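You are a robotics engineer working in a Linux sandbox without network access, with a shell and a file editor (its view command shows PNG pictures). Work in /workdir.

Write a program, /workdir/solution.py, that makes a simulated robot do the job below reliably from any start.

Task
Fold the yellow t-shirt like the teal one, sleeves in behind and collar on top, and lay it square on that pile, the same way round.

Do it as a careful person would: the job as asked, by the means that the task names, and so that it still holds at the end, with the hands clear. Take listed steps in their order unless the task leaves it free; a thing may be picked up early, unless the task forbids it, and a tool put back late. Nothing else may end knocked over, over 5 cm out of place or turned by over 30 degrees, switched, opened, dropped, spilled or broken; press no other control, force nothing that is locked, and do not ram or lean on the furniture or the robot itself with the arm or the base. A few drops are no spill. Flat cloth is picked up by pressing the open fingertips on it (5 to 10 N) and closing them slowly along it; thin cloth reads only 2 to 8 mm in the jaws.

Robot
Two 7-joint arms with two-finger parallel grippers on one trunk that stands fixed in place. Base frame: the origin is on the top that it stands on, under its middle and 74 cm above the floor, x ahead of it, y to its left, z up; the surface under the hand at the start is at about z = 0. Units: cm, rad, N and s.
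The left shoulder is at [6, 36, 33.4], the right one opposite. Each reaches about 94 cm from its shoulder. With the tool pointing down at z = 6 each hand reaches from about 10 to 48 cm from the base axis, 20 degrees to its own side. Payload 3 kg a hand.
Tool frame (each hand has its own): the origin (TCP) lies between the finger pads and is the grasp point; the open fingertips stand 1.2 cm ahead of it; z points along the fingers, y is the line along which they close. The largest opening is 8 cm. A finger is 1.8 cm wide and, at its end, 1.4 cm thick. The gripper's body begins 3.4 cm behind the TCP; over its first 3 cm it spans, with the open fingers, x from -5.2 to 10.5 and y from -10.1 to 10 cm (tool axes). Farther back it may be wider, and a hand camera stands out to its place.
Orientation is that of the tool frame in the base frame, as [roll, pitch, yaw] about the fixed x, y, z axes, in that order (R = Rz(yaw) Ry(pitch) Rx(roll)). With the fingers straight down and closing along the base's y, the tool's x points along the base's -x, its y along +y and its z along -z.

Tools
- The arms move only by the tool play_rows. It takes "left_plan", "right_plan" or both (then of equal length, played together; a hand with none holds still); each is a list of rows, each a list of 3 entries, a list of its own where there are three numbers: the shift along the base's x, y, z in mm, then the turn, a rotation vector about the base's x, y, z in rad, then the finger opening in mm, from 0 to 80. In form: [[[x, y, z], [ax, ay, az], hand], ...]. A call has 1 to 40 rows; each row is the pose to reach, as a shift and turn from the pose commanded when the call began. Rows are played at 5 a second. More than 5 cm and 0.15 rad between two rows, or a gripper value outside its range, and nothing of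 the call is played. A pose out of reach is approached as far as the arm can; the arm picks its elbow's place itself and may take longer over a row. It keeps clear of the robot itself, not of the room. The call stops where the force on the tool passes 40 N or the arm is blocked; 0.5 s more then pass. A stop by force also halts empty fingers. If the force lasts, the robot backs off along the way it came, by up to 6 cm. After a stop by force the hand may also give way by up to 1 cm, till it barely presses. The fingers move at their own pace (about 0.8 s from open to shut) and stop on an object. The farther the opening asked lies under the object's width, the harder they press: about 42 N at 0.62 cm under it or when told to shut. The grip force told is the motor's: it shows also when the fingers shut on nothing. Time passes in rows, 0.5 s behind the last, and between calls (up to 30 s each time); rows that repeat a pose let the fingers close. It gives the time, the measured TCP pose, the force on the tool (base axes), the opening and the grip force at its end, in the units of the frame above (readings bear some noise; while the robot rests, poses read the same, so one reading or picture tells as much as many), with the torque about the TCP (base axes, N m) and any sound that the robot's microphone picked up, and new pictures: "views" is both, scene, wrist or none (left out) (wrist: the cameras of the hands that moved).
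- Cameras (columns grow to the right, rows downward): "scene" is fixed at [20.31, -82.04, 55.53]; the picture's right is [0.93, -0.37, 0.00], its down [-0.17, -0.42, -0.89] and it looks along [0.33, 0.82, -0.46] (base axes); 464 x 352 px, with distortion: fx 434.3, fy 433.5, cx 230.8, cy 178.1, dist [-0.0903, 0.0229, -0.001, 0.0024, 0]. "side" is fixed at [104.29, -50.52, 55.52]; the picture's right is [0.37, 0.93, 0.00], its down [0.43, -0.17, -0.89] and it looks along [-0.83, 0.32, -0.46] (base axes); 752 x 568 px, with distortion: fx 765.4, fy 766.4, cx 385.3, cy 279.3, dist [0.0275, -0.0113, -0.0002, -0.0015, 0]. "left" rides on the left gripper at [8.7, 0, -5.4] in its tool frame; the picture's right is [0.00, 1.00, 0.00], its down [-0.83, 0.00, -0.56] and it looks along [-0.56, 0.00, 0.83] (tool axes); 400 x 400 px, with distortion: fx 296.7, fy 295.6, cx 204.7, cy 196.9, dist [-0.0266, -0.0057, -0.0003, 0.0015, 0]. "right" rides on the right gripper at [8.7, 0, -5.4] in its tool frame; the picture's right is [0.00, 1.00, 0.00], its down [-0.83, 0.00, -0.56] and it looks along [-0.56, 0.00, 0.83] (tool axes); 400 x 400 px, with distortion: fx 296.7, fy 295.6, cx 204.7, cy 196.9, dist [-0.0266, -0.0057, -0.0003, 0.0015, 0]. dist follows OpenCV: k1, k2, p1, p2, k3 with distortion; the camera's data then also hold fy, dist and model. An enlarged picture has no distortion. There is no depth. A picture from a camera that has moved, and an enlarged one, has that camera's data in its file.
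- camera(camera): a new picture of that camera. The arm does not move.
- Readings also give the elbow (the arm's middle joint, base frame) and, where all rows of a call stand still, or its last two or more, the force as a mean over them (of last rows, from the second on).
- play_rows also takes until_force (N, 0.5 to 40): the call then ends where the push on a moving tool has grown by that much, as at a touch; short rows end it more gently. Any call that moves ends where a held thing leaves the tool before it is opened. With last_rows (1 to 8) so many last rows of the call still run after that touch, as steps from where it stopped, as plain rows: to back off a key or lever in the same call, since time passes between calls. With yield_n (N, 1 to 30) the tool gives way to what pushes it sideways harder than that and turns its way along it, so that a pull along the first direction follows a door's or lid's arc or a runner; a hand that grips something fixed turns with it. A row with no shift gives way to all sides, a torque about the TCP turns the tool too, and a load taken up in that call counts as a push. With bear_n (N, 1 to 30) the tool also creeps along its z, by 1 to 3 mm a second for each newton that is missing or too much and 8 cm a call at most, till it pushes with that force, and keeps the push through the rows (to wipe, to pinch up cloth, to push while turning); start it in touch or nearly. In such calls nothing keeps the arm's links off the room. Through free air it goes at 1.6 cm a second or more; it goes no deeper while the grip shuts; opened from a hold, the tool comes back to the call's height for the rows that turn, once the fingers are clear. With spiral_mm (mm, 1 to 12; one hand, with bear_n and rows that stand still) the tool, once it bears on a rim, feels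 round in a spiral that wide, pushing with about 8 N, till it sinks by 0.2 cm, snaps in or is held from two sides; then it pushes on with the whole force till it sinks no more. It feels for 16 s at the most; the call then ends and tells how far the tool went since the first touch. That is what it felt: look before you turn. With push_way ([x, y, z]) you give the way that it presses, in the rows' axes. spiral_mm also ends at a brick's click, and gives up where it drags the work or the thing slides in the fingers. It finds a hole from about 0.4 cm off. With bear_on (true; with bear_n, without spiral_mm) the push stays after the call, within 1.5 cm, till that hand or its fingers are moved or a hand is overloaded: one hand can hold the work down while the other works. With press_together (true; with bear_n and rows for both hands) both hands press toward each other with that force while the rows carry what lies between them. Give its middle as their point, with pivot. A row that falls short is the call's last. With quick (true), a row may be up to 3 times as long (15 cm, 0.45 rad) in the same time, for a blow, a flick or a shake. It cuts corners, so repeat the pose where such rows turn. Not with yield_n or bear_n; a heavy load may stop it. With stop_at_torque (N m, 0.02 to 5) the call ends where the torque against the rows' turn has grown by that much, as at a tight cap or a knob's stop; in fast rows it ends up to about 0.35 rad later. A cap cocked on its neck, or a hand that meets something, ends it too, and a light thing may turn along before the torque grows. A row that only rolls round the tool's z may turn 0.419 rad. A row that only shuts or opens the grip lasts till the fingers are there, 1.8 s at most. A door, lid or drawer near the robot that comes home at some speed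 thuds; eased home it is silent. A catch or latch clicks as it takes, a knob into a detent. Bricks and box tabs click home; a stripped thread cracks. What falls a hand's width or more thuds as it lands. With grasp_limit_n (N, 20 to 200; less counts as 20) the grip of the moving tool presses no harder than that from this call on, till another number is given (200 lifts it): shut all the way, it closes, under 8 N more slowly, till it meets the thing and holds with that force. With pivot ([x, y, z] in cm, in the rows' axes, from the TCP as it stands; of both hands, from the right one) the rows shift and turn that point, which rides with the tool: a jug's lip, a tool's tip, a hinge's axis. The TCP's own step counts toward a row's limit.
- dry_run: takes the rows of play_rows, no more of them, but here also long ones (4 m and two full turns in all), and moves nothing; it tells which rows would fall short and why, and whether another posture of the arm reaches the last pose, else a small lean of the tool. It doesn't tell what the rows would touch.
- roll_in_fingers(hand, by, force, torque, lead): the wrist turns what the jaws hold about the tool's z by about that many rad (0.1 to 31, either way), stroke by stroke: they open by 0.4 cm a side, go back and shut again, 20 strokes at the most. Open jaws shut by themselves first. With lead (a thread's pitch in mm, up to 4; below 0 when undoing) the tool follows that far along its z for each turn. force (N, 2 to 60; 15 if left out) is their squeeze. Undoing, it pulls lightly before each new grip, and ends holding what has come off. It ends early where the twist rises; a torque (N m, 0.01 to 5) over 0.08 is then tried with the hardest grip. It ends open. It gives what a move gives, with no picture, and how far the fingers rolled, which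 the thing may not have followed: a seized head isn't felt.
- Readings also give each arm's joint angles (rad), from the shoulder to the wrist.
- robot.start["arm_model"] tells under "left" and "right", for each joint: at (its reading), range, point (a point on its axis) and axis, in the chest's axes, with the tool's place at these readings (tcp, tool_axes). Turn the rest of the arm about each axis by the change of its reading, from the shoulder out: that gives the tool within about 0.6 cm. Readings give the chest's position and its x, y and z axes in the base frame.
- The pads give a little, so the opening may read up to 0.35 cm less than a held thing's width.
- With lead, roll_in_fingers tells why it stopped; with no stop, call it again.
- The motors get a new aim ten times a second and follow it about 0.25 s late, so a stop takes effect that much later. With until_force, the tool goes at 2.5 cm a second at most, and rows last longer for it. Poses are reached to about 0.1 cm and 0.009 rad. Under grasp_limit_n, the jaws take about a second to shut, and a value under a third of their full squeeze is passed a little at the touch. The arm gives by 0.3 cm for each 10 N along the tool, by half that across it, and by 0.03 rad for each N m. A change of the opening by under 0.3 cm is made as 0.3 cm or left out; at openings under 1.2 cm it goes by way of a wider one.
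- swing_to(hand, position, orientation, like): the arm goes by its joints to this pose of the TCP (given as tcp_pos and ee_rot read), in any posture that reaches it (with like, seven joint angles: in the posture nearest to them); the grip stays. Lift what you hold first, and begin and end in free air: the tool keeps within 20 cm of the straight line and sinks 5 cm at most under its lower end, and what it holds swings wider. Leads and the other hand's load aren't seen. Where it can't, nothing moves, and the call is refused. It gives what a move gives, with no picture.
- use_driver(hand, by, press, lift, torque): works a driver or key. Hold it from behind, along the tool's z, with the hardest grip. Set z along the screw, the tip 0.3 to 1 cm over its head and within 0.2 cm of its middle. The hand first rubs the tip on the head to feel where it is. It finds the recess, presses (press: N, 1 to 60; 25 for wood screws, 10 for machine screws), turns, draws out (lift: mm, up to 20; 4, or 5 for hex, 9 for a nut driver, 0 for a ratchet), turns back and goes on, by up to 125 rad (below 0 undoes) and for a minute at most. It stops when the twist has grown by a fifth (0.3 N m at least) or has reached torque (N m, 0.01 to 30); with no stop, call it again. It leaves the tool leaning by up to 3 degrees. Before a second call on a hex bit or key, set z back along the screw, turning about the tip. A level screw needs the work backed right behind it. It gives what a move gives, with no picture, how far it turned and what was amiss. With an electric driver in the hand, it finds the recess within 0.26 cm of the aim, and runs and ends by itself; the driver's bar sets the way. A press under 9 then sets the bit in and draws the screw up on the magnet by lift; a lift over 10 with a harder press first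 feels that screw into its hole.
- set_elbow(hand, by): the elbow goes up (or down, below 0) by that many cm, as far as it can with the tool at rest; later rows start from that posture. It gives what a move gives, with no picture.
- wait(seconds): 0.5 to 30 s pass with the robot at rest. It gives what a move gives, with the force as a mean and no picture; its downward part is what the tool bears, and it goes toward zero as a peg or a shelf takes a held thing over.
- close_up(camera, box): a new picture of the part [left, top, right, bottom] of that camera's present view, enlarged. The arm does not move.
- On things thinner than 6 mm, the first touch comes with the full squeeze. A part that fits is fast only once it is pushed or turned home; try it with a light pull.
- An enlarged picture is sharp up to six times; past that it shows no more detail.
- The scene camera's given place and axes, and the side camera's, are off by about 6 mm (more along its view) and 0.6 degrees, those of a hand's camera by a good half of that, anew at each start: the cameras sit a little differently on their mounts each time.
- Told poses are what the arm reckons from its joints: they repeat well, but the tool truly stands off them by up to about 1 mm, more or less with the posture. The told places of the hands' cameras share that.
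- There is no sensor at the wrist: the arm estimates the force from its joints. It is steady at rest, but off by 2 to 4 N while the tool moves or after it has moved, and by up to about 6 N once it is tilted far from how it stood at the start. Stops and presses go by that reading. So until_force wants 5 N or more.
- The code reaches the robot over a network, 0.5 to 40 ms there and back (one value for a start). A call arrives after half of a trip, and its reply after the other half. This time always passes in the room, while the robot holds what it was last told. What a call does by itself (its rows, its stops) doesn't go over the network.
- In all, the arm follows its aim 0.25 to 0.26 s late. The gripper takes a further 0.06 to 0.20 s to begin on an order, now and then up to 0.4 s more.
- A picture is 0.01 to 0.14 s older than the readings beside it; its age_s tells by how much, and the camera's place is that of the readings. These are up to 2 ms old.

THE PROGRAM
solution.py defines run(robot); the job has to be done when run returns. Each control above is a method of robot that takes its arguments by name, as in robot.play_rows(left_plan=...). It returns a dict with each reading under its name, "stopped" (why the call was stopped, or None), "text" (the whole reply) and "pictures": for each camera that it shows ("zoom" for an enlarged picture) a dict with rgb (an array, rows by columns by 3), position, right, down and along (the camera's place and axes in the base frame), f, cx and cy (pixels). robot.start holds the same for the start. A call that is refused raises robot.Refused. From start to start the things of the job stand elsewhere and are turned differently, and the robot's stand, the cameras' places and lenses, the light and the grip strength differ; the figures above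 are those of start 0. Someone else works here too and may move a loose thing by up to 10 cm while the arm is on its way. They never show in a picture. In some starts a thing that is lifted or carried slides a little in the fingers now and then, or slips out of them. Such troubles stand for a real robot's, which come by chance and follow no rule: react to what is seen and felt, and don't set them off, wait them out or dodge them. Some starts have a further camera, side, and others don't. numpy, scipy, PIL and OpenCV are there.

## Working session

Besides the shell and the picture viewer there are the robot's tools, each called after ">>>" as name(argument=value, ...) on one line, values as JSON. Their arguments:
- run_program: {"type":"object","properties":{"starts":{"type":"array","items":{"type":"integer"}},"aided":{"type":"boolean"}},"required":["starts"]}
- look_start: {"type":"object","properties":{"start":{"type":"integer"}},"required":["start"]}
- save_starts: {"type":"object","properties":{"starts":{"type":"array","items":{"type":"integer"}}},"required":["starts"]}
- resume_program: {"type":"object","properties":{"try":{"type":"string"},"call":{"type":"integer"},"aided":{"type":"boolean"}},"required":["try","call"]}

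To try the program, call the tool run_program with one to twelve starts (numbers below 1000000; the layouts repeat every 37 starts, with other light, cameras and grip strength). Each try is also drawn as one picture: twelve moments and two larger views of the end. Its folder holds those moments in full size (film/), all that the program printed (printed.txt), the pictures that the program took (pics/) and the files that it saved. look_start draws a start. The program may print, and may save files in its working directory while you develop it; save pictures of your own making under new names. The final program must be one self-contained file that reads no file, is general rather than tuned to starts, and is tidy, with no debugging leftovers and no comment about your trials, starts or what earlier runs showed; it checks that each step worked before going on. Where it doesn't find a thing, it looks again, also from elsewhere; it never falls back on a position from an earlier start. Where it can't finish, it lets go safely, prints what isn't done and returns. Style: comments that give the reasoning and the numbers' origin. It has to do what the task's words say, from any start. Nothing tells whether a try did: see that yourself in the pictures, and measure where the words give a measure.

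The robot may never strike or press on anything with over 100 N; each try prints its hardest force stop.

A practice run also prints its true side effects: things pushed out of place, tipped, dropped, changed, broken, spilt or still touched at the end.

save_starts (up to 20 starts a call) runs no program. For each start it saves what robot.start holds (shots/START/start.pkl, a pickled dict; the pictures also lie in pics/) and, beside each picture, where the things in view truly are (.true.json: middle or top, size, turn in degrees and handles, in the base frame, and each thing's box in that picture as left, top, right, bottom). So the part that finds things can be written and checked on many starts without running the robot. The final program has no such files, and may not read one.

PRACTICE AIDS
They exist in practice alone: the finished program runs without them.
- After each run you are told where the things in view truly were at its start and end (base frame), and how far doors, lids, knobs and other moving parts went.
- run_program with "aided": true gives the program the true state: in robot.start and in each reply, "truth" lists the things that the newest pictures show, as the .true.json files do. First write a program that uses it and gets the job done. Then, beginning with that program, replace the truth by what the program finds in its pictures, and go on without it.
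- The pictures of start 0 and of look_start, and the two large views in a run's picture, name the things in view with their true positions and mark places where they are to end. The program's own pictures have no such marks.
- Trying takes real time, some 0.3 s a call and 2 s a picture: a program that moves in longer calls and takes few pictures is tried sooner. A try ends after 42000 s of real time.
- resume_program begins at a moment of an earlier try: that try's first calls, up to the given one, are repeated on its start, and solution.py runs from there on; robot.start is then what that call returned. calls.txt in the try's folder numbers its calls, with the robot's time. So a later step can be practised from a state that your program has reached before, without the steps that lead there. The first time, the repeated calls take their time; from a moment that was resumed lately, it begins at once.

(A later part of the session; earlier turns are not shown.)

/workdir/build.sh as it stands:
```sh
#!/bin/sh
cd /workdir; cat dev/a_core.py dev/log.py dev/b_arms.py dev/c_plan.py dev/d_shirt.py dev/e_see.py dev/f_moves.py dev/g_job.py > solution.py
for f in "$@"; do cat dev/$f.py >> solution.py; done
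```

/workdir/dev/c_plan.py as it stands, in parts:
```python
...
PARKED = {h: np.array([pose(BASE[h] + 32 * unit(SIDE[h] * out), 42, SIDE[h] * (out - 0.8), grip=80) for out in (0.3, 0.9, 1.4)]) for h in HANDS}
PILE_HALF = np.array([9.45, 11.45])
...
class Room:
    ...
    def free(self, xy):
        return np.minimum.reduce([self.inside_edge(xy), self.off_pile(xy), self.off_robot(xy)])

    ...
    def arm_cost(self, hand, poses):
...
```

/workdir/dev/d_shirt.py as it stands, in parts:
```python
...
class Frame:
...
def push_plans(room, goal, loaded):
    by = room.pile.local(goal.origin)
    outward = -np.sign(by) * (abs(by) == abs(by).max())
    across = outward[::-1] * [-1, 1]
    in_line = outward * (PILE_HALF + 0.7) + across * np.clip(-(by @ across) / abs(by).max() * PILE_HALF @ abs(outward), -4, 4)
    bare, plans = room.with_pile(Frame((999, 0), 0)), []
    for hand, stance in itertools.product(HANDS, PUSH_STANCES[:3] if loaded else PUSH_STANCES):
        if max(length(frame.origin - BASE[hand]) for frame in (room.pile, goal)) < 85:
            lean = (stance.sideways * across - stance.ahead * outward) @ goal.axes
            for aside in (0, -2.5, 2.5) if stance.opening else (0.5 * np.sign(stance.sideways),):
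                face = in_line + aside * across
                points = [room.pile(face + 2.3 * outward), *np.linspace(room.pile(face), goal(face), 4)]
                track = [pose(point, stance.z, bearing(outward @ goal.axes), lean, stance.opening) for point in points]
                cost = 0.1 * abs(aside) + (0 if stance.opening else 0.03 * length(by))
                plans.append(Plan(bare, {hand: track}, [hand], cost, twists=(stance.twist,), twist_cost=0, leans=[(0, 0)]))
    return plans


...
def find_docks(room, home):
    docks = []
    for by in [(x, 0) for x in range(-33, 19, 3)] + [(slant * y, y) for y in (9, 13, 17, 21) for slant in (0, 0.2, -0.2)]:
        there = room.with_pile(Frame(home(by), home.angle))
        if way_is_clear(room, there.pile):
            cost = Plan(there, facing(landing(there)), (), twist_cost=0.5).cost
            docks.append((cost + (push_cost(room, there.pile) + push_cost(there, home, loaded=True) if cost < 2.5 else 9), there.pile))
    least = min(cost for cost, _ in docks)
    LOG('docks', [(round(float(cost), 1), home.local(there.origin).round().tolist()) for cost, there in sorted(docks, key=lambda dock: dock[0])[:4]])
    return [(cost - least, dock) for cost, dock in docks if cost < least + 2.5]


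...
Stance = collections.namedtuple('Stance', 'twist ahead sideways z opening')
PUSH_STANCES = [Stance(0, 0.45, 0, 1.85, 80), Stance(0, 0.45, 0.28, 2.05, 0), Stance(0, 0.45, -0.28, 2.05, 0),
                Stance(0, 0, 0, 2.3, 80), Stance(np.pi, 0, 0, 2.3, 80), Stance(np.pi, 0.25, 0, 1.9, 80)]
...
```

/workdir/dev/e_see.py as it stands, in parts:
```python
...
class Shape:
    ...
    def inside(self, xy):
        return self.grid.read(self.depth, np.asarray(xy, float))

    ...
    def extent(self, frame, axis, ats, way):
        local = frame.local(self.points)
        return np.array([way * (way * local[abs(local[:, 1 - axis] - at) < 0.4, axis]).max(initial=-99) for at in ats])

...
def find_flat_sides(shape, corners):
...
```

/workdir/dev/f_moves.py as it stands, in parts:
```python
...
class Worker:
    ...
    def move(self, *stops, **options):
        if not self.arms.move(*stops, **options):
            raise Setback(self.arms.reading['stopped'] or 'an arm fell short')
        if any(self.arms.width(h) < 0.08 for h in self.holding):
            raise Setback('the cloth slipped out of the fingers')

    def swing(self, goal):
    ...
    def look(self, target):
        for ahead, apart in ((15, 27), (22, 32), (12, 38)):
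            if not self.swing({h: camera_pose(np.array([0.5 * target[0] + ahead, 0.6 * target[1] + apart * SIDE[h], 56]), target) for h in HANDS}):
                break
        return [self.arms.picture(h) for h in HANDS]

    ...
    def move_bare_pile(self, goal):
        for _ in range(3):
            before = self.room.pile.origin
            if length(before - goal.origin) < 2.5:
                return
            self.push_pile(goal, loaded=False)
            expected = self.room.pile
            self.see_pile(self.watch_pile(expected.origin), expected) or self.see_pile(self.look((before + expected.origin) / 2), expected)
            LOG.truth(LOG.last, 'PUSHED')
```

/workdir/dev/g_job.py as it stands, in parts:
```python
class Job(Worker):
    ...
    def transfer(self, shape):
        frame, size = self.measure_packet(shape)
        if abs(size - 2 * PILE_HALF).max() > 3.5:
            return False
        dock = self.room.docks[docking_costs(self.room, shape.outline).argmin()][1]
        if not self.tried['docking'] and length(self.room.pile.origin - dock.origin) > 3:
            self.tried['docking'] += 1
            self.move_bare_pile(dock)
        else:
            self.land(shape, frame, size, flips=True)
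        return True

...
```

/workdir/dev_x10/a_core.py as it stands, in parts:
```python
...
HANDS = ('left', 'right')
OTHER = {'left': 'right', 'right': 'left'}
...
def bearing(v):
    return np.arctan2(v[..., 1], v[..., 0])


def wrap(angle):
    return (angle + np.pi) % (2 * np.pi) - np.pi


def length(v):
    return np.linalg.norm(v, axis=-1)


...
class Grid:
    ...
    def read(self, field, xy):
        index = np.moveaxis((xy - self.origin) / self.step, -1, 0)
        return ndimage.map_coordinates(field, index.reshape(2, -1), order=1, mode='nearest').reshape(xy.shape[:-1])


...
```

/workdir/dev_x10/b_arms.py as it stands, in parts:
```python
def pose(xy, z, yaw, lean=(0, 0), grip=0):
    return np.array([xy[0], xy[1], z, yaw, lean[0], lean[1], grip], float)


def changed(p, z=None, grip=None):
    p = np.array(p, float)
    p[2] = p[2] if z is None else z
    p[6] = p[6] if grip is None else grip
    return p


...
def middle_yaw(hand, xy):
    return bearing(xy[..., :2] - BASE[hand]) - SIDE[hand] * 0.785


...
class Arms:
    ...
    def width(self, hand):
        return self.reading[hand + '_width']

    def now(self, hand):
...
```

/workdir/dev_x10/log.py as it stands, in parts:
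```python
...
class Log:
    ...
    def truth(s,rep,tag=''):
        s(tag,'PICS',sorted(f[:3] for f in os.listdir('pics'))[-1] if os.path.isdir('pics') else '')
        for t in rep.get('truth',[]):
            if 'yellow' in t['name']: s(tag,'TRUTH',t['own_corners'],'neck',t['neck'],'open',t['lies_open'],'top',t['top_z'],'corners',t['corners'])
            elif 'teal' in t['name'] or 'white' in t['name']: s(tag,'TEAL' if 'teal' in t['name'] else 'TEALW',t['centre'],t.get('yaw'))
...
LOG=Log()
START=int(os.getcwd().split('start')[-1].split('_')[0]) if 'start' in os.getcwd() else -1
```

```bash
cd /workdir && python - <<'E'
def sub(f,a,b):
    s=open(f).read(); assert s.count(a)==1,(f,a,s.count(a)); open(f,'w').write(s.replace(a,b))
sub('dev/d_shirt.py',"    in_line = outward * (PILE_HALF + 0.7) + across * np.clip(-(by @ across) / abs(by).max() * PILE_HALF @ abs(outward), -4, 4)\n","")
sub('dev/d_shirt.py',"face = in_line + aside * across","face = outward * (PILE_HALF + 0.7) + aside * across")
sub('dev/d_shirt.py',"for aside in (0, -2.5, 2.5) if stance.opening else (0.5 * np.sign(stance.sideways),):","for aside in [np.sign(stance.sideways)] + ([-2.5, 2.5] if outward[0] and stance.opening else []):")
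sub('dev/d_shirt.py',"cost = 0.1 * abs(aside) + (0","cost = 0.1 * abs(aside) + 0.5 * stance.ahead + (0")
sub('dev/d_shirt.py',"Stance(0, 0.45, 0, 1.85, 80)","Stance(0, 0.45, 0, 1.75, 80)")
sub('dev/d_shirt.py',"[(slant * y, y) for y in (9, 13, 17, 21) for slant in (0, 0.2, -0.2)]","[(0, y) for y in (9, 13, 17, 21)]")
sub('dev/f_moves.py',"if length(before - goal.origin) < 2.5:","if length(before - goal.origin) < 3.5:")
sub('dev/g_job.py',"length(self.room.pile.origin - dock.origin) > 3:","length(self.room.pile.origin - dock.origin) > 3.5:")
E
cat tmp/widths.py; grep -h -B1 "bear_n" runs/019_start{9,11}/log.txt | sed -E 's/ e[0-9]+ q\[[^]]*\]//g; s/real=[0-9]+ //' | grep -v '^--' | cut -c1-210 | head -40; grep -h -A3 bear_n runs/019_start9/log.txt | grep '     |' | head -5
```

```text
import sys,re
for d in sys.argv[1:]:
    L=open(d+'/log.txt').read().split('\n'); print('==',d)
    for i,l in enumerate(L):
        if 'bear_n' in l and l.startswith('m'):
            w=re.findall(r'([lr]):\[([^\]]*)\] F\[[^\]]*\] w([\d.]+)',l)
            nxt=[x for x in L[i+1:i+4] if re.match('SIDE|END|WIDE|SETB|TRANS|SLIDE',x)]
            m=[x for x in L[i+1:i+9] if x.startswith('m')][:1]
            w2=re.findall(r' w([\d.]+)',m[0]) if m else ''
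            pic=[x for x in L[i+1:i+12] if x.startswith('HANG PICS')][:1]
            print(l.split()[1],' '.join(f'{h}[{p}] {x}' for h,p,x in w),'->',w2,(nxt or [''])[0][:70],pic)
m6 t=25.8 rows=5 r:[54.0, -29.7, 1.8, 2.6, -0.0, -0.0] F[0.1, -0.1, 1.1] w2.77  
m7 t=27.9 rows=4 r:[54.0, -29.8, 1.4, 2.6, 0.0, 0.0] F[1.1, -0.3, 5.5] w0.3 {'bear_n': 7, 'push_way': [0, 0, -1]} 
m12 t=43.0 rows=5 l:[38.8, -4.9, 1.7, -1.2, -0.0, -0.0] F[-1.5, -0.4, 2.2] w2.97  
m13 t=49.1 rows=4 l:[38.7, -4.7, 1.7, -1.2, -0.0, 0.0] F[-1.5, 0.6, 7.2] w0.4 {'bear_n': 7, 'push_way': [0, 0, -1]} 
m23 t=86.4 rows=5 l:[36.2, 7.9, 1.6, -0.7, -0.0, 0.0] F[-0.2, 0.5, -0.4] w3.04 r:[58.9, -11.1, 1.7, 2.4, -0.0, -0.0] F[0.4, -1.5, 1.1] w3.0  
m24 t=92.5 rows=4 l:[36.2, 7.9, 1.5, -0.7, 0.0, -0.0] F[0.4, -0.1, 2.9] w0.43 r:[58.8, -11.2, 1.4, 2.4, 0.0, 0.0] F[-2.9, -1.3, 7.1] w0.23 {'bear_n': 7, 'push_way': [0, 0, -1]} 
m34 t=121.5 rows=5 l:[15.1, 8.8, 1.8, -0.3, -0.3, 0.1] F[-0.6, -0.1, 0.6] w3.0 r:[50.0, -4.0, 1.6, 2.8, 0.0, -0.0] F[0.4, -0.9, -0.4] w3.04  
m35 t=127.6 rows=4 l:[15.1, 8.7, 1.7, -0.4, -0.3, 0.1] F[-1.4, -1.7, 7.1] w0.4 r:[50.0, -4.0, 1.5, 2.8, -0.0, 0.0] F[-0.2, -2.2, 6.9] w0.36 {'bear_n': 7, 'push_way': [0, 0, -1]} 
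m45 t=155.8 rows=5 l:[51.6, -1.6, 1.6, -2.0, -0.0, 0.0] F[-0.7, -1.4, 0.2] w2.81 r:[39.0, -32.1, 1.6, 1.2, -0.0, 0.0] F[0.7, -0.6, 1.5] w2.77  
m46 t=157.8 rows=4 l:[51.6, -1.7, 1.5, -2.0, -0.0, -0.0] F[-1.1, -1.2, 6.0] w0.23 r:[38.7, -32.1, 1.5, 1.2, -0.0, 0.0] F[0.1, 0.4, 4.6] w0.17 {'bear_n': 7, 'push_way': [0, 0, -1]} 
m54 t=181.4 rows=5 l:[34.6, 13.4, 1.8, -0.7, 0.0, 0.0] F[-0.7, 0.1, 0.6] w3.6 r:[47.2, 2.6, 1.8, 2.4, 0.0, 0.0] F[0.2, -0.1, 0.8] w3.56  
m55 t=183.1 rows=4 l:[34.6, 13.5, 1.6, -0.7, -0.0, -0.0] F[-3.1, -0.6, 9.9] w0.33 r:[47.3, 2.6, 1.5, 2.4, -0.0, -0.0] F[-0.7, -0.9, 6.8] w0.33 {'bear_n': 7, 'push_way': [0, 0, -1]} 
m68 t=214.9 rows=5 l:[21.7, -1.8, 2.2, -0.8, -0.0, -0.0] F[-1.4, 0.8, 1.4] w3.83 r:[34.0, -13.7, 2.0, 2.4, -0.0, 0.0] F[-0.4, -1.0, 3.3] w3.8  
m69 t=216.6 rows=4 l:[21.7, -1.7, 2.0, -0.8, 0.0, -0.0] F[-0.9, -0.1, 7.8] w0.63 r:[34.0, -13.7, 2.0, 2.4, -0.0, -0.0] F[-0.1, -0.9, 6.6] w0.66 {'bear_n': 7, 'push_way': [0, 0, -1]} 
m77 t=240.8 rows=5 r:[32.7, -52.2, 6.5, -0.8, -0.2, 0.2] F[0.6, 0.1, 1.4] w3.8  
m78 t=243.3 rows=4 r:[32.7, -52.2, 6.0, -0.8, -0.2, 0.2] F[2.5, 0.7, 6.6] w0.43 {'bear_n': 7, 'push_way': [0, 0, -1]} 
m6 t=26.1 rows=5 r:[50.0, -30.5, 1.8, 2.2, -0.0, -0.0] F[0.2, 0.8, 0.6] w2.77  
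m7 t=32.2 rows=4 r:[50.1, -30.5, 1.5, 2.2, 0.0, 0.0] F[0.0, 1.6, 7.2] w0.34 {'bear_n': 7, 'push_way': [0, 0, -1]} 
m12 t=47.3 rows=5 l:[36.3, -0.7, 1.6, -1.2, 0.0, 0.0] F[0.5, -0.5, 0.2] w2.98  
m13 t=53.5 rows=4 l:[36.3, -0.8, 1.5, -1.2, 0.0, -0.0] F[-0.1, -1.5, 6.8] w0.42 {'bear_n': 7, 'push_way': [0, 0, -1]} 
m23 t=89.8 rows=5 l:[33.5, 7.0, 1.6, -0.5, 0.0, -0.0] F[-0.4, -0.6, 0.3] w3.01 r:[58.6, -8.3, 1.6, 2.6, -0.0, -0.0] F[-0.6, 1.2, -0.5] w2.99  
m24 t=96.0 rows=4 l:[33.5, 7.0, 1.4, -0.5, 0.0, -0.0] F[-1.2, -1.3, 6.6] w0.45 r:[58.8, -8.2, 1.5, 2.6, 0.0, -0.0] F[-0.6, 0.9, 8.0] w0.26 {'bear_n': 7, 'push_way': [0, 0, -1]} 
m33 t=125.0 rows=5 l:[14.6, 8.5, 1.8, -0.3, -0.3, 0.1] F[-0.5, 0.6, 0.7] w2.98 r:[50.0, -3.5, 1.6, 2.3, -0.0, 0.0] F[-0.2, 2.9, 0.6] w3.01  
m34 t=131.2 rows=4 l:[14.7, 8.5, 1.6, -0.3, -0.3, 0.1] F[1.5, 0.7, 6.4] w0.38 r:[50.1, -3.4, 1.5, 2.3, 0.0, -0.0] F[0.5, 0.7, 6.7] w0.38 {'bear_n': 7, 'push_way': [0, 0, -1]} 
m43 t=156.6 rows=5 l:[51.6, -2.8, 1.6, -2.2, -0.0, -0.0] F[-1.5, 0.5, -1.7] w2.82 r:[33.2, -29.5, 1.8, 1.0, -0.2, -0.2] F[-0.8, 0.1, -0.3] w2.78  
m44 t=158.3 rows=4 l:[51.6, -2.8, 1.5, -2.2, 0.0, 0.0] F[-1.3, 0.1, 7.0] w0.26 r:[33.2, -29.4, 1.6, 1.0, -0.2, -0.2] F[-1.9, 1.2, 12.9] w0.22 {'bear_n': 7, 'push_way': [0, 0, -1]} 
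m52 t=176.8 rows=5 l:[37.8, 15.6, 1.8, -1.4, -0.0, 0.0] F[-0.2, 1.8, -1.0] w3.65 r:[48.1, 2.6, 1.8, 2.2, -0.0, 0.0] F[-1.6, 1.1, 0.2] w3.65  
m53 t=182.9 rows=4 l:[37.9, 15.6, 1.5, -1.4, 0.0, -0.0] F[-0.1, 2.2, 6.8] w0.59 r:[48.1, 2.6, 1.6, 2.2, -0.0, 0.0] F[-1.1, 1.1, 6.7] w0.4 {'bear_n': 7, 'push_way': [0, 0, -1]} 
m63 t=207.5 rows=5 l:[21.3, 1.8, 2.2, -0.9, 0.0, -0.0] F[-0.5, 0.6, 1.8] w3.82 r:[31.5, -11.2, 2.2, 2.2, -0.0, 0.0] F[-1.1, 0.2, 1.3] w3.78  
m64 t=209.4 rows=4 l:[21.3, 1.8, 2.1, -0.9, 0.0, -0.0] F[-1.7, -0.7, 7.2] w0.64 r:[31.5, -11.2, 2.1, 2.2, 0.0, 0.0] F[-0.5, 0.8, 7.5] w0.56 {'bear_n': 7, 'push_way': [0, 0, -1]} 
m72 t=233.6 rows=5 r:[28.3, -41.8, 6.8, -0.8, -0.5, 0.1] F[1.4, -1.1, 7.9] w3.82  
m73 t=236.3 rows=4 r:[27.9, -41.7, 6.4, -0.8, -0.5, 0.1] F[-0.4, 1.1, 5.4] w0.19 {'bear_n': 7, 'push_way': [0, 0, -1]} 
m79 t=247.0 rows=5 r:[20.8, -50.3, 6.5, -0.9, -0.4, 0.3] F[-0.2, 0.1, 0.2] w3.79  
m80 t=249.1 rows=4 r:[20.8, -50.3, 6.1, -0.9, -0.4, 0.4] F[-0.1, 0.4, 6.0] w0.27 {'bear_n': 7, 'push_way': [0, 0, -1]} 
     | left hand out of reach, approached as far as the arm can: row 3 (row 3: the arm would meet the robot's body; short by 1.4 cm and 0.0 rad)
```

```bash
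cd /workdir && cat > tmp/t83.py <<'E'
import sys,re,glob
rows=[]
for d in sorted(glob.glob('runs/01[6-9]_start*')):
    try: L=open(d+'/log.txt').read().split('\n')
    except: continue
    prev=None
    for i,l in enumerate(L):
        if not re.match(r'm\d',l): continue
        t=float(re.search(r't=([\d.]+)',l)[1])
        w=re.findall(r'([lr]):\[([^\]]*)\] F\[([^\]]*)\] w([\d.]+)',l)
        if 'bear_n' in l and prev:
            nxt=([x for x in L[i+1:i+4] if re.match('SIDE|END|WIDE|SETB|TRANS|SLIDE',x)] or [''])[0][:12]
            rows.append((round(t-prev[0],1),d[5:],nxt,[(p[3],p[1].split(',')[2].strip(),p[2].split(',')[2].strip(),q[1].split(',')[2].strip(),q[2].split(',')[2].strip(),q[3]) for p,q in zip(prev[1],w)]))
        prev=(t,w)
for r in sorted(rows,key=lambda r:(r[2][:4],r[0])):
    if r[2][:4] in('SIDE',) : print(r[0],r[1],r[2][:4],' | '.join(f'o{a} z{b}>{d} F{c}>{e} w{f}' for a,b,c,d,e,f in r[3]))
import collections
print(sorted(collections.Counter(round(r[0]) for r in rows).items()))
E
python tmp/t83.py; sed -n '20,30p' runs/019_start9/calls.txt | cut -c1-250
```

```text
1.7 016_start12 SIDE o2.97 z1.8>1.5 F1.7>11.2 w0.25 | o2.97 z1.7>1.5 F-1.1>6.6 w0.25
2.5 016_start9 SIDE o3.0 z1.8>1.6 F0.7>6.8 w0.36 | o3.04 z1.7>1.5 F-0.4>7.0 w0.33
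2.6 019_start4 SIDE o3.0 z1.6>1.5 F1.7>7.7 w0.32 | o3.04 z1.9>1.8 F1.4>6.9 w0.36
6.1 016_start0 SIDE o2.97 z1.8>1.5 F0.9>6.6 w0.36 | o3.06 z1.7>1.4 F2.4>6.9 w0.33
6.1 016_start0 SIDE o2.97 z1.7>1.5 F1.4>7.2 w0.24 | o3.03 z1.8>1.5 F2.0>6.7 w0.39
6.1 016_start0 SIDE o3.0 z1.8>1.6 F1.5>3.2 w0.36 | o3.0 z1.8>1.4 F1.1>6.4 w0.3
6.1 016_start0 SIDE o3.06 z1.7>1.5 F2.8>6.8 w0.33 | o3.06 z1.8>1.5 F1.5>7.5 w0.33
6.1 016_start0 SIDE o3.0 z1.8>1.5 F1.3>6.4 w0.27 | o3.03 z1.7>1.5 F0.2>7.0 w0.3
6.1 016_start1 SIDE o2.97 z1.8>1.5 F0.1>4.6 w0.26 | o3.0 z1.8>1.6 F1.1>7.7 w0.3
6.1 016_start1 SIDE o2.97 z2.0>1.7 F0.7>7.4 w0.23 | o3.04 z1.8>1.5 F-0.4>7.5 w0.1
6.1 016_start1 SIDE o2.97 z1.8>1.5 F1.9>28.8 w0.36 | o2.97 z1.8>1.6 F2.8>7.0 w0.33
6.1 016_start11 SIDE o2.99 z1.9>1.6 F0.1>8.3 w0.42 | o2.98 z1.7>1.5 F0.6>7.5 w0.35
6.1 016_start12 SIDE o3.05 z1.7>1.5 F-0.4>7.5 w0.39 | o3.0 z1.7>1.5 F-0.7>7.0 w0.42
6.1 016_start15 SIDE o3.02 z1.8>1.6 F1.7>6.9 w0.35 | o3.04 z1.7>1.4 F2.5>7.1 w0.37
6.1 016_start15 SIDE o3.02 z1.7>1.5 F0.1>7.0 w0.26 | o3.02 z1.8>1.5 F2.0>6.8 w0.4
6.1 016_start15 SIDE o3.02 z1.7>1.5 F2.1>6.6 w0.26 | o3.02 z1.7>1.4 F2.2>6.9 w0.42
6.1 016_start3 SIDE o3.02 z2.0>1.8 F0.6>6.9 w0.41 | o2.97 z1.8>1.5 F0.1>6.8 w0.4
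6.1 016_start30 SIDE o2.99 z1.8>1.5 F1.9>7.1 w0.41 | o2.99 z1.7>1.4 F-0.2>7.3 w0.38
6.1 016_start30 SIDE o3.02 z1.7>1.5 F1.6>4.1 w0.38 | o3.04 z1.8>1.5 F2.0>6.9 w0.27
6.1 016_start4 SIDE o3.04 z1.8>1.6 F0.6>7.0 w0.36 | o2.96 z1.8>1.4 F0.2>7.0 w0.36
6.1 016_start4 SIDE o2.96 z1.8>1.5 F0.0>5.5 w0.4 | o3.0 z1.8>1.4 F-0.2>9.5 w0.4
6.1 016_start4 SIDE o3.0 z1.8>1.5 F0.3>7.0 w0.4 | o3.04 z1.7>1.5 F0.9>7.2 w0.28
6.1 016_start4 SIDE o2.96 z1.7>1.5 F-0.2>6.9 w0.28 | o3.04 z1.7>1.4 F0.2>7.2 w0.4
6.1 016_start5 SIDE o2.97 z1.7>1.6 F2.4>7.4 w0.42 | o2.97 z1.7>1.5 F0.5>6.7 w0.36
6.1 019_start0 SIDE o3.03 z1.6>1.5 F1.1>7.0 w0.24 | o3.03 z1.6>1.5 F1.1>7.2 w0.39
6.1 019_start12 SIDE o3.05 z1.6>1.5 F1.4>10.5 w0.42 | o3.0 z1.6>1.5 F0.5>7.1 w0.31
6.1 019_start15 SIDE o3.02 z1.7>1.5 F0.5>6.8 w0.29 | o3.02 z1.7>1.4 F2.0>6.8 w0.35
6.1 019_start3 SIDE o3.0 z1.6>1.4 F1.3>8.3 w0.36 | o2.97 z1.9>1.8 F1.1>7.4 w0.36
6.1 019_start30 SIDE o2.97 z1.7>1.6 F1.0>7.2 w0.31 | o3.01 z1.6>1.5 F0.1>7.0 w0.38
6.1 019_start4 SIDE o3.04 z1.6>1.5 F0.6>6.6 w0.24 | o2.96 z1.6>1.5 F0.4>7.2 w0.28
6.1 019_start4 SIDE o2.96 z1.7>1.5 F1.3>5.6 w0.24 | o3.0 z1.6>1.4 F0.3>6.6 w0.28
6.1 019_start4 SIDE o2.96 z1.6>1.5 F0.5>7.0 w0.36 | o3.0 z1.6>1.5 F0.0>7.1 w0.28
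6.1 019_start5 SIDE o2.97 z1.7>1.5 F2.0>6.9 w0.33 | o3.03 z1.6>1.4 F1.0>8.3 w0.27
6.1 019_start5 SIDE o2.97 z1.6>1.5 F2.8>6.8 w0.27 | o3.03 z1.6>1.5 F-0.2>8.8 w0.3
6.1 019_start9 SIDE o3.0 z1.8>1.7 F0.6>7.1 w0.4 | o3.04 z1.6>1.5 F-0.4>6.9 w0.36
6.2 016_start0 SIDE o3.0 z1.8>1.4 F0.8>7.2 w0.33 | o3.03 z1.7>1.5 F1.3>7.7 w0.39
6.2 016_start11 SIDE o2.99 z1.9>1.8 F1.7>5.5 w0.37 | o3.01 z1.7>1.5 F1.1>7.1 w0.38
6.2 016_start12 SIDE o3.02 z1.7>1.6 F1.9>7.1 w0.39 | o2.97 z1.8>1.5 F0.6>7.0 w0.39
6.2 016_start30 SIDE o2.97 z1.7>1.5 F0.1>7.1 w0.34 | o2.99 z1.7>1.5 F1.9>6.8 w0.36
6.2 016_start30 SIDE o2.99 z1.8>1.5 F-0.1>7.1 w0.38 | o3.04 z1.8>1.5 F1.6>6.9 w0.2
6.2 016_start4 SIDE o3.04 z1.8>1.5 F1.1>6.1 w0.36 | o2.96 z1.8>1.4 F-0.4>6.0 w0.36
6.2 016_start8 SIDE o3.03 z1.7>1.5 F1.6>3.5 w0.41 | o2.99 z1.7>1.4 F0.1>7.7 w0.65
6.2 016_start8 SIDE o2.96 z1.8>1.5 F0.8>6.7 w0.37 | o2.96 z1.8>1.4 F0.4>7.6 w0.41
6.2 016_start8 SIDE o3.03 z2.0>1.7 F-0.2>6.4 w0.31 | o3.03 z1.9>1.7 F1.8>5.5 w0.27
6.2 019_start11 SIDE o2.98 z1.8>1.6 F0.7>6.4 w0.38 | o3.01 z1.6>1.5 F0.6>6.7 w0.38
6.2 019_start12 SIDE o3.0 z1.6>1.4 F1.2>7.4 w0.36 | o2.97 z1.6>1.4 F-1.0>5.1 w0.25
6.2 019_start12 SIDE o2.94 z1.7>1.5 F0.7>7.0 w0.39 | o3.02 z1.7>1.6 F1.6>7.2 w0.48
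6.2 019_start21 SIDE o3.03 z1.7>1.5 F0.5>10.5 w0.36 | o3.03 z1.7>1.6 F0.5>2.9 w0.27
[(1, 1), (2, 63), (3, 12), (6, 124)]
20 56.1 s play_rows
21 56.1 s camera
22 59.6 s play_rows
23 61.4 s play_rows
24 63.8 s swing_to
25 66.6 s swing_to
26 66.6 s camera
27 66.6 s camera
28 81.1 s swing_to
29 83.4 s swing_to
30 83.4 s dry_run
```

```bash
cd /workdir && cat > dev/x13.py <<'E'


class Done(Exception):
    pass


def experiment(job, shape, frame, xs):
    a, room = job.arms, job.room
    rng = np.random.default_rng(START)
    combos = list(itertools.product(('one', 'steps', 'plain'), (28, 42), (4, 8, 13)))
    combos = [combos[i] for i in rng.permutation(len(combos))]
    spots = []
    for k, x in enumerate(xs):
        inset = (1.3, 2.6)[(k + START) % 2]
        spots.append((x, shape.extent(frame, 1, [x], -1)[0] + inset, f'hem{inset}'))
    spots += [(x - 2.7, 9, 'body') for x in xs[:0:-1]] + [(x, 16, 'body') for x in xs] + [(x - 2.7, 22, 'body') for x in xs[:0:-1]]
    spots = [s for s in spots if room.free(frame(s[:2])) > 2.5 and shape.inside(frame(s[:2])) > 0.9]
    best = None
    for h, turn in itertools.product(HANDS, (0, np.pi)):
        ps = np.array([pose(frame(s[:2]), 1.62, frame.angle + turn) for s in spots])
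        mid = middle_yaw(h, ps).mean()
        ps[:, 3] = mid + wrap(ps[:, 3] - mid)
        cost = room.arm_cost(h, ps)[1]
        score = (cost < 0.7) @ [2 if s[2] != 'body' else 1 for s in spots] - 0.1 * cost.clip(max=1).mean()
        if best is None or score > best[0]:
            best = score, h, ps[cost < 0.7], [s for s, c in zip(spots, cost) if c < 0.7]
    _, h, ps, spots = best
    LOG('EXPERIMENT', h, len(spots))
    job.swing({OTHER[h]: PARKED[OTHER[h]][1]})
    a.swing(h, changed(ps[0], z=20))
    for p, s, (mode, opening, force) in zip(ps, spots, combos):
        if time.time() - LOG.t0 > CAP:
            break
        low, shut = changed(p, grip=opening), changed(p, grip=0)
        if not a.move({h: changed(low, z=4)}, {h: low, 'speed': 6}):
            continue
        t0 = a.reading['time_s']
        press = dict(bear_n=force, push_way=[0, 0, -1])
        if mode == 'one':
            a.move({h: low}, {h: low}, {h: shut}, {h: shut}, **press)
        elif mode == 'steps':
            a.move({h: low}, {h: low}, *({h: changed(p, grip=g)} for g in np.arange(opening - 4, 11, -4)), {h: shut}, **press)
        else:
            a.move({h: low}, {h: low}, **press)
            LOG('   pressed', a.reading['time_s'] - t0, a.reading[h + '_force'], a.now(h)[2])
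            a.move({h: changed(a.now(h), grip=0)})
        w, f, dt, stopped = a.width(h), a.reading[h + '_force'][2], a.reading['time_s'] - t0, a.reading['stopped']
        w2 = None
        if s[2] != 'body':
            a.move({h: changed(shut, z=5)}, views='both')
            w2 = a.width(h)
            a.move({h: changed(shut, z=2.4)}, {h: changed(low, z=2.4)}, {h: changed(low, z=4.2)})
        else:
            a.move({h: changed(a.now(h), grip=opening)}, {h: changed(low, z=4.2)})
        LOG('SAMPLE', s[2], round(s[0], 1), mode, opening, force, 'w', w, w2, 'F', f, 'dt', dt, bool(stopped), sorted(f[:3] for f in os.listdir('pics'))[-1])
    a.move({h: changed(a.now(h), z=20, grip=80)})
    job.look(job.centre); LOG.truth(LOG.last, 'LOOK open')
    raise Done


class Test(Job):
    def see_shirt(self):
        shape = Job.see_shirt(self)
        if time.time() - LOG.t0 > CAP - 200:
            raise Done
        return shape

    def open_out(self, shape):
        if self.home.origin[1] < 0 or START == 21:
            corners = [c for c in shape.corners() if c.flaw < 0.8 and shape.area > 550]
            for a, b in itertools.permutations(corners, 2):
                frame = Frame((a.apex + b.apex) / 2, bearing(a.apex - b.apex) + np.pi / 2)
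                if abs(length(a.apex - b.apex) - 32.6) < 2 and all(frame.axes[1] @ sum(c.edges) > 0.7 and abs(c.edges @ frame.axes[0]).max() > 0.95 for c in (a, b)):
                    experiment(self, shape, frame, [-11, -5.5, 0, 5.5, 11])
            for _, collar, hem in find_flat_sides(shape, corners):
                experiment(self, shape, Frame(hem([0, -43]), hem.angle, hem.sign), [11, 5.5, 0, -5.5])
        return Job.open_out(self, shape)


def run(robot):
    global STRETCH, SHOULDER_X, SPREAD, TIME, CAP
    STRETCH, SHOULDER_X, SPREAD, CAP = 0.7, 11, 0.6, 85 * 60
    TIME = dict(open=400, side=400, strip=400, packet=400, landed=430, home=480)
    try:
        Test(robot).run()
    except Done:
        LOG('END done')
    except Exception:
        import traceback
        LOG('FAILED', traceback.format_exc()[-900:])
E
cat tmp/mock.py | head -70; grep -h -E '^m[0-9]' runs/019_start9/log.txt | awk '{print $1,$2,$3}' | sed -n '1~6p' | tr '\n' ';'
```

```text
import sys,os,pickle,time,numpy as np,cv2
from scipy.spatial.transform import Rotation as R
sys.path.insert(0,'/workdir')
L=pickle.load(open('/workdir/tmp/layouts.pkl','rb')); L[25].update(ways=L[26]['ways'],edges=L[26]['edges'])
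class Refused(Exception): pass
class Mock:
    Refused=Refused; mock=True
    def __init__(s,n,sol):
        s.sol=sol; d=pickle.load(open(f'/workdir/shots/{n%37}/start.pkl','rb')); s.l=L[n%37]; s.t=0
        s.e=s.l['edges'].copy()
        if n%37==21: s.e[2]=5
        elif s.l['pile'][1]<0: s.e[1]=120-s.e[3]
        else: s.e[2]=120-s.e[0]
        s.p={h:np.array(d[h+'_tcp_pos']) for h in('left','right')}; s.r={h:R.from_euler('xyz',d[h+'_ee_rot']) for h in s.p}; s.w={h:8.0 for h in s.p}
        s.poly=np.array(s.l['heap']['corners'])[:,:2]; s.start=d
    def pic(s,h):
        M=s.r[h].as_matrix(); c=dict(position=s.p[h]+M@[8.7,0,-5.4],right=M@[0,1,0],down=M@[-.829,0,-.56],along=M@[-.56,0,.829],f=296.7,cx=200,cy=200)
        v,u=np.indices((400,400)); d=c['along']+((u-c['cx'])/c['f'])[...,None]*c['right']+((v-c['cy'])/c['f'])[...,None]*c['down']
        P=(c['position']+d*(-c['position'][2]/np.minimum(d[...,2:],-1e-3)))[...,:2]
        im=np.zeros((400,400,3),np.uint8); im[:]=(120,100,80); im[(P@s.l['ways'].T<s.e).all(-1)]=(90,120,95)
        def fill(poly,z,col):
            Q=(c['position']+d*((z-c['position'][2])/np.minimum(d[...,2:],-1e-3)))[...,:2]
            m=np.zeros((1600,1600),np.uint8); cv2.fillPoly(m,[np.int32(np.round((np.array(poly)+80)*10))],1)
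            q=((Q+80)*10).astype(np.float32); im[cv2.remap(m,q[...,0],q[...,1],cv2.INTER_NEAREST)>0]=col
        fill(s.sol.Frame(s.l['pile'],s.l['collar'])(s.sol.PILE_OUTLINE),4,(40,120,125)); fill(s.poly,0.3,(190,160,50))
        return dict(c,rgb=im)
    def reply(s,cams=()):
        o=dict(time_s=s.t,stopped=None,text='',pictures={h:s.pic(h) for h in cams})
        for h in s.p: o.update({h+'_tcp_pos':s.p[h].round(2).tolist(),h+'_ee_rot':s.r[h].as_euler('xyz').tolist(),h+'_width':s.w[h],h+'_force':[0,0,0],h+'_elbow':[0,0,0]})
        return o
    def dry_run(s,**k):
        assert all(len(v)<=40 for v in k.values()); return dict(text='every row is in reach')
    def camera(s,camera): return s.reply([camera])
    def wait(s,seconds): s.t+=seconds; return s.reply()
    def swing_to(s,hand,position,orientation,like): s.p[hand]=np.array(position); s.r[hand]=R.from_euler('xyz',orientation); s.t+=2; return s.reply()
    def play_rows(s,views=None,**k):
        hs=[h for h in s.p if h+'_plan' in k]
        for h in hs:
            rows=k[h+'_plan']; assert 1<=len(rows)<=40
            last=(np.zeros(3),R.identity())
            for a,b,g in rows:
                a=np.array(a)/10; b=R.from_rotvec(b); assert 0<=g<=80
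                assert np.linalg.norm(a-last[0])<=5 and (b*last[1].inv()).magnitude()<=0.15,('row',a-last[0],(b*last[1].inv()).magnitude())
                last=(a,b)
            s.p[h]=s.p[h]+a; s.r[h]=b*s.r[h]; s.w[h]=max(g/10,0.4)
            if 'bear_n' in k: s.p[h][2]-=0.3
        s.t+=len(rows)*0.2+0.5+(2.5 if 'bear_n' in k else 0)
        return s.reply(hs if views in('wrist','both') else ())
def go(n):
    d=f'/workdir/tmp/mock/x_start{n}'; os.makedirs(d,exist_ok=True); os.chdir(d)
    if os.path.exists('log.txt'): os.remove('log.txt')
    sys.modules.pop('solution',None); import solution
    m=Mock(n,solution); t=time.time(); solution.run(m); print(n,'sim',round(m.t),'cpu',round(time.time()-t,1))
if __name__=='__main__':
    for n in sys.argv[1:]: go(int(n))
m1 t=2.4 real=7;m7 t=27.9 real=255;m13 t=49.1 real=1985;m19 t=66.6 real=2826;m25 t=96.6 real=3675;m31 t=116.1 real=4066;m37 t=137.9 real=4774;m43 t=152.9 real=4890;m49 t=170.6 real=5279;m55 t=183.1 real=5387;m61 t=199.3 real=5798;m67 t=213.4 real=5849;m73 t=232.0 real=6417;m79 t=245.4 real=6643;
```

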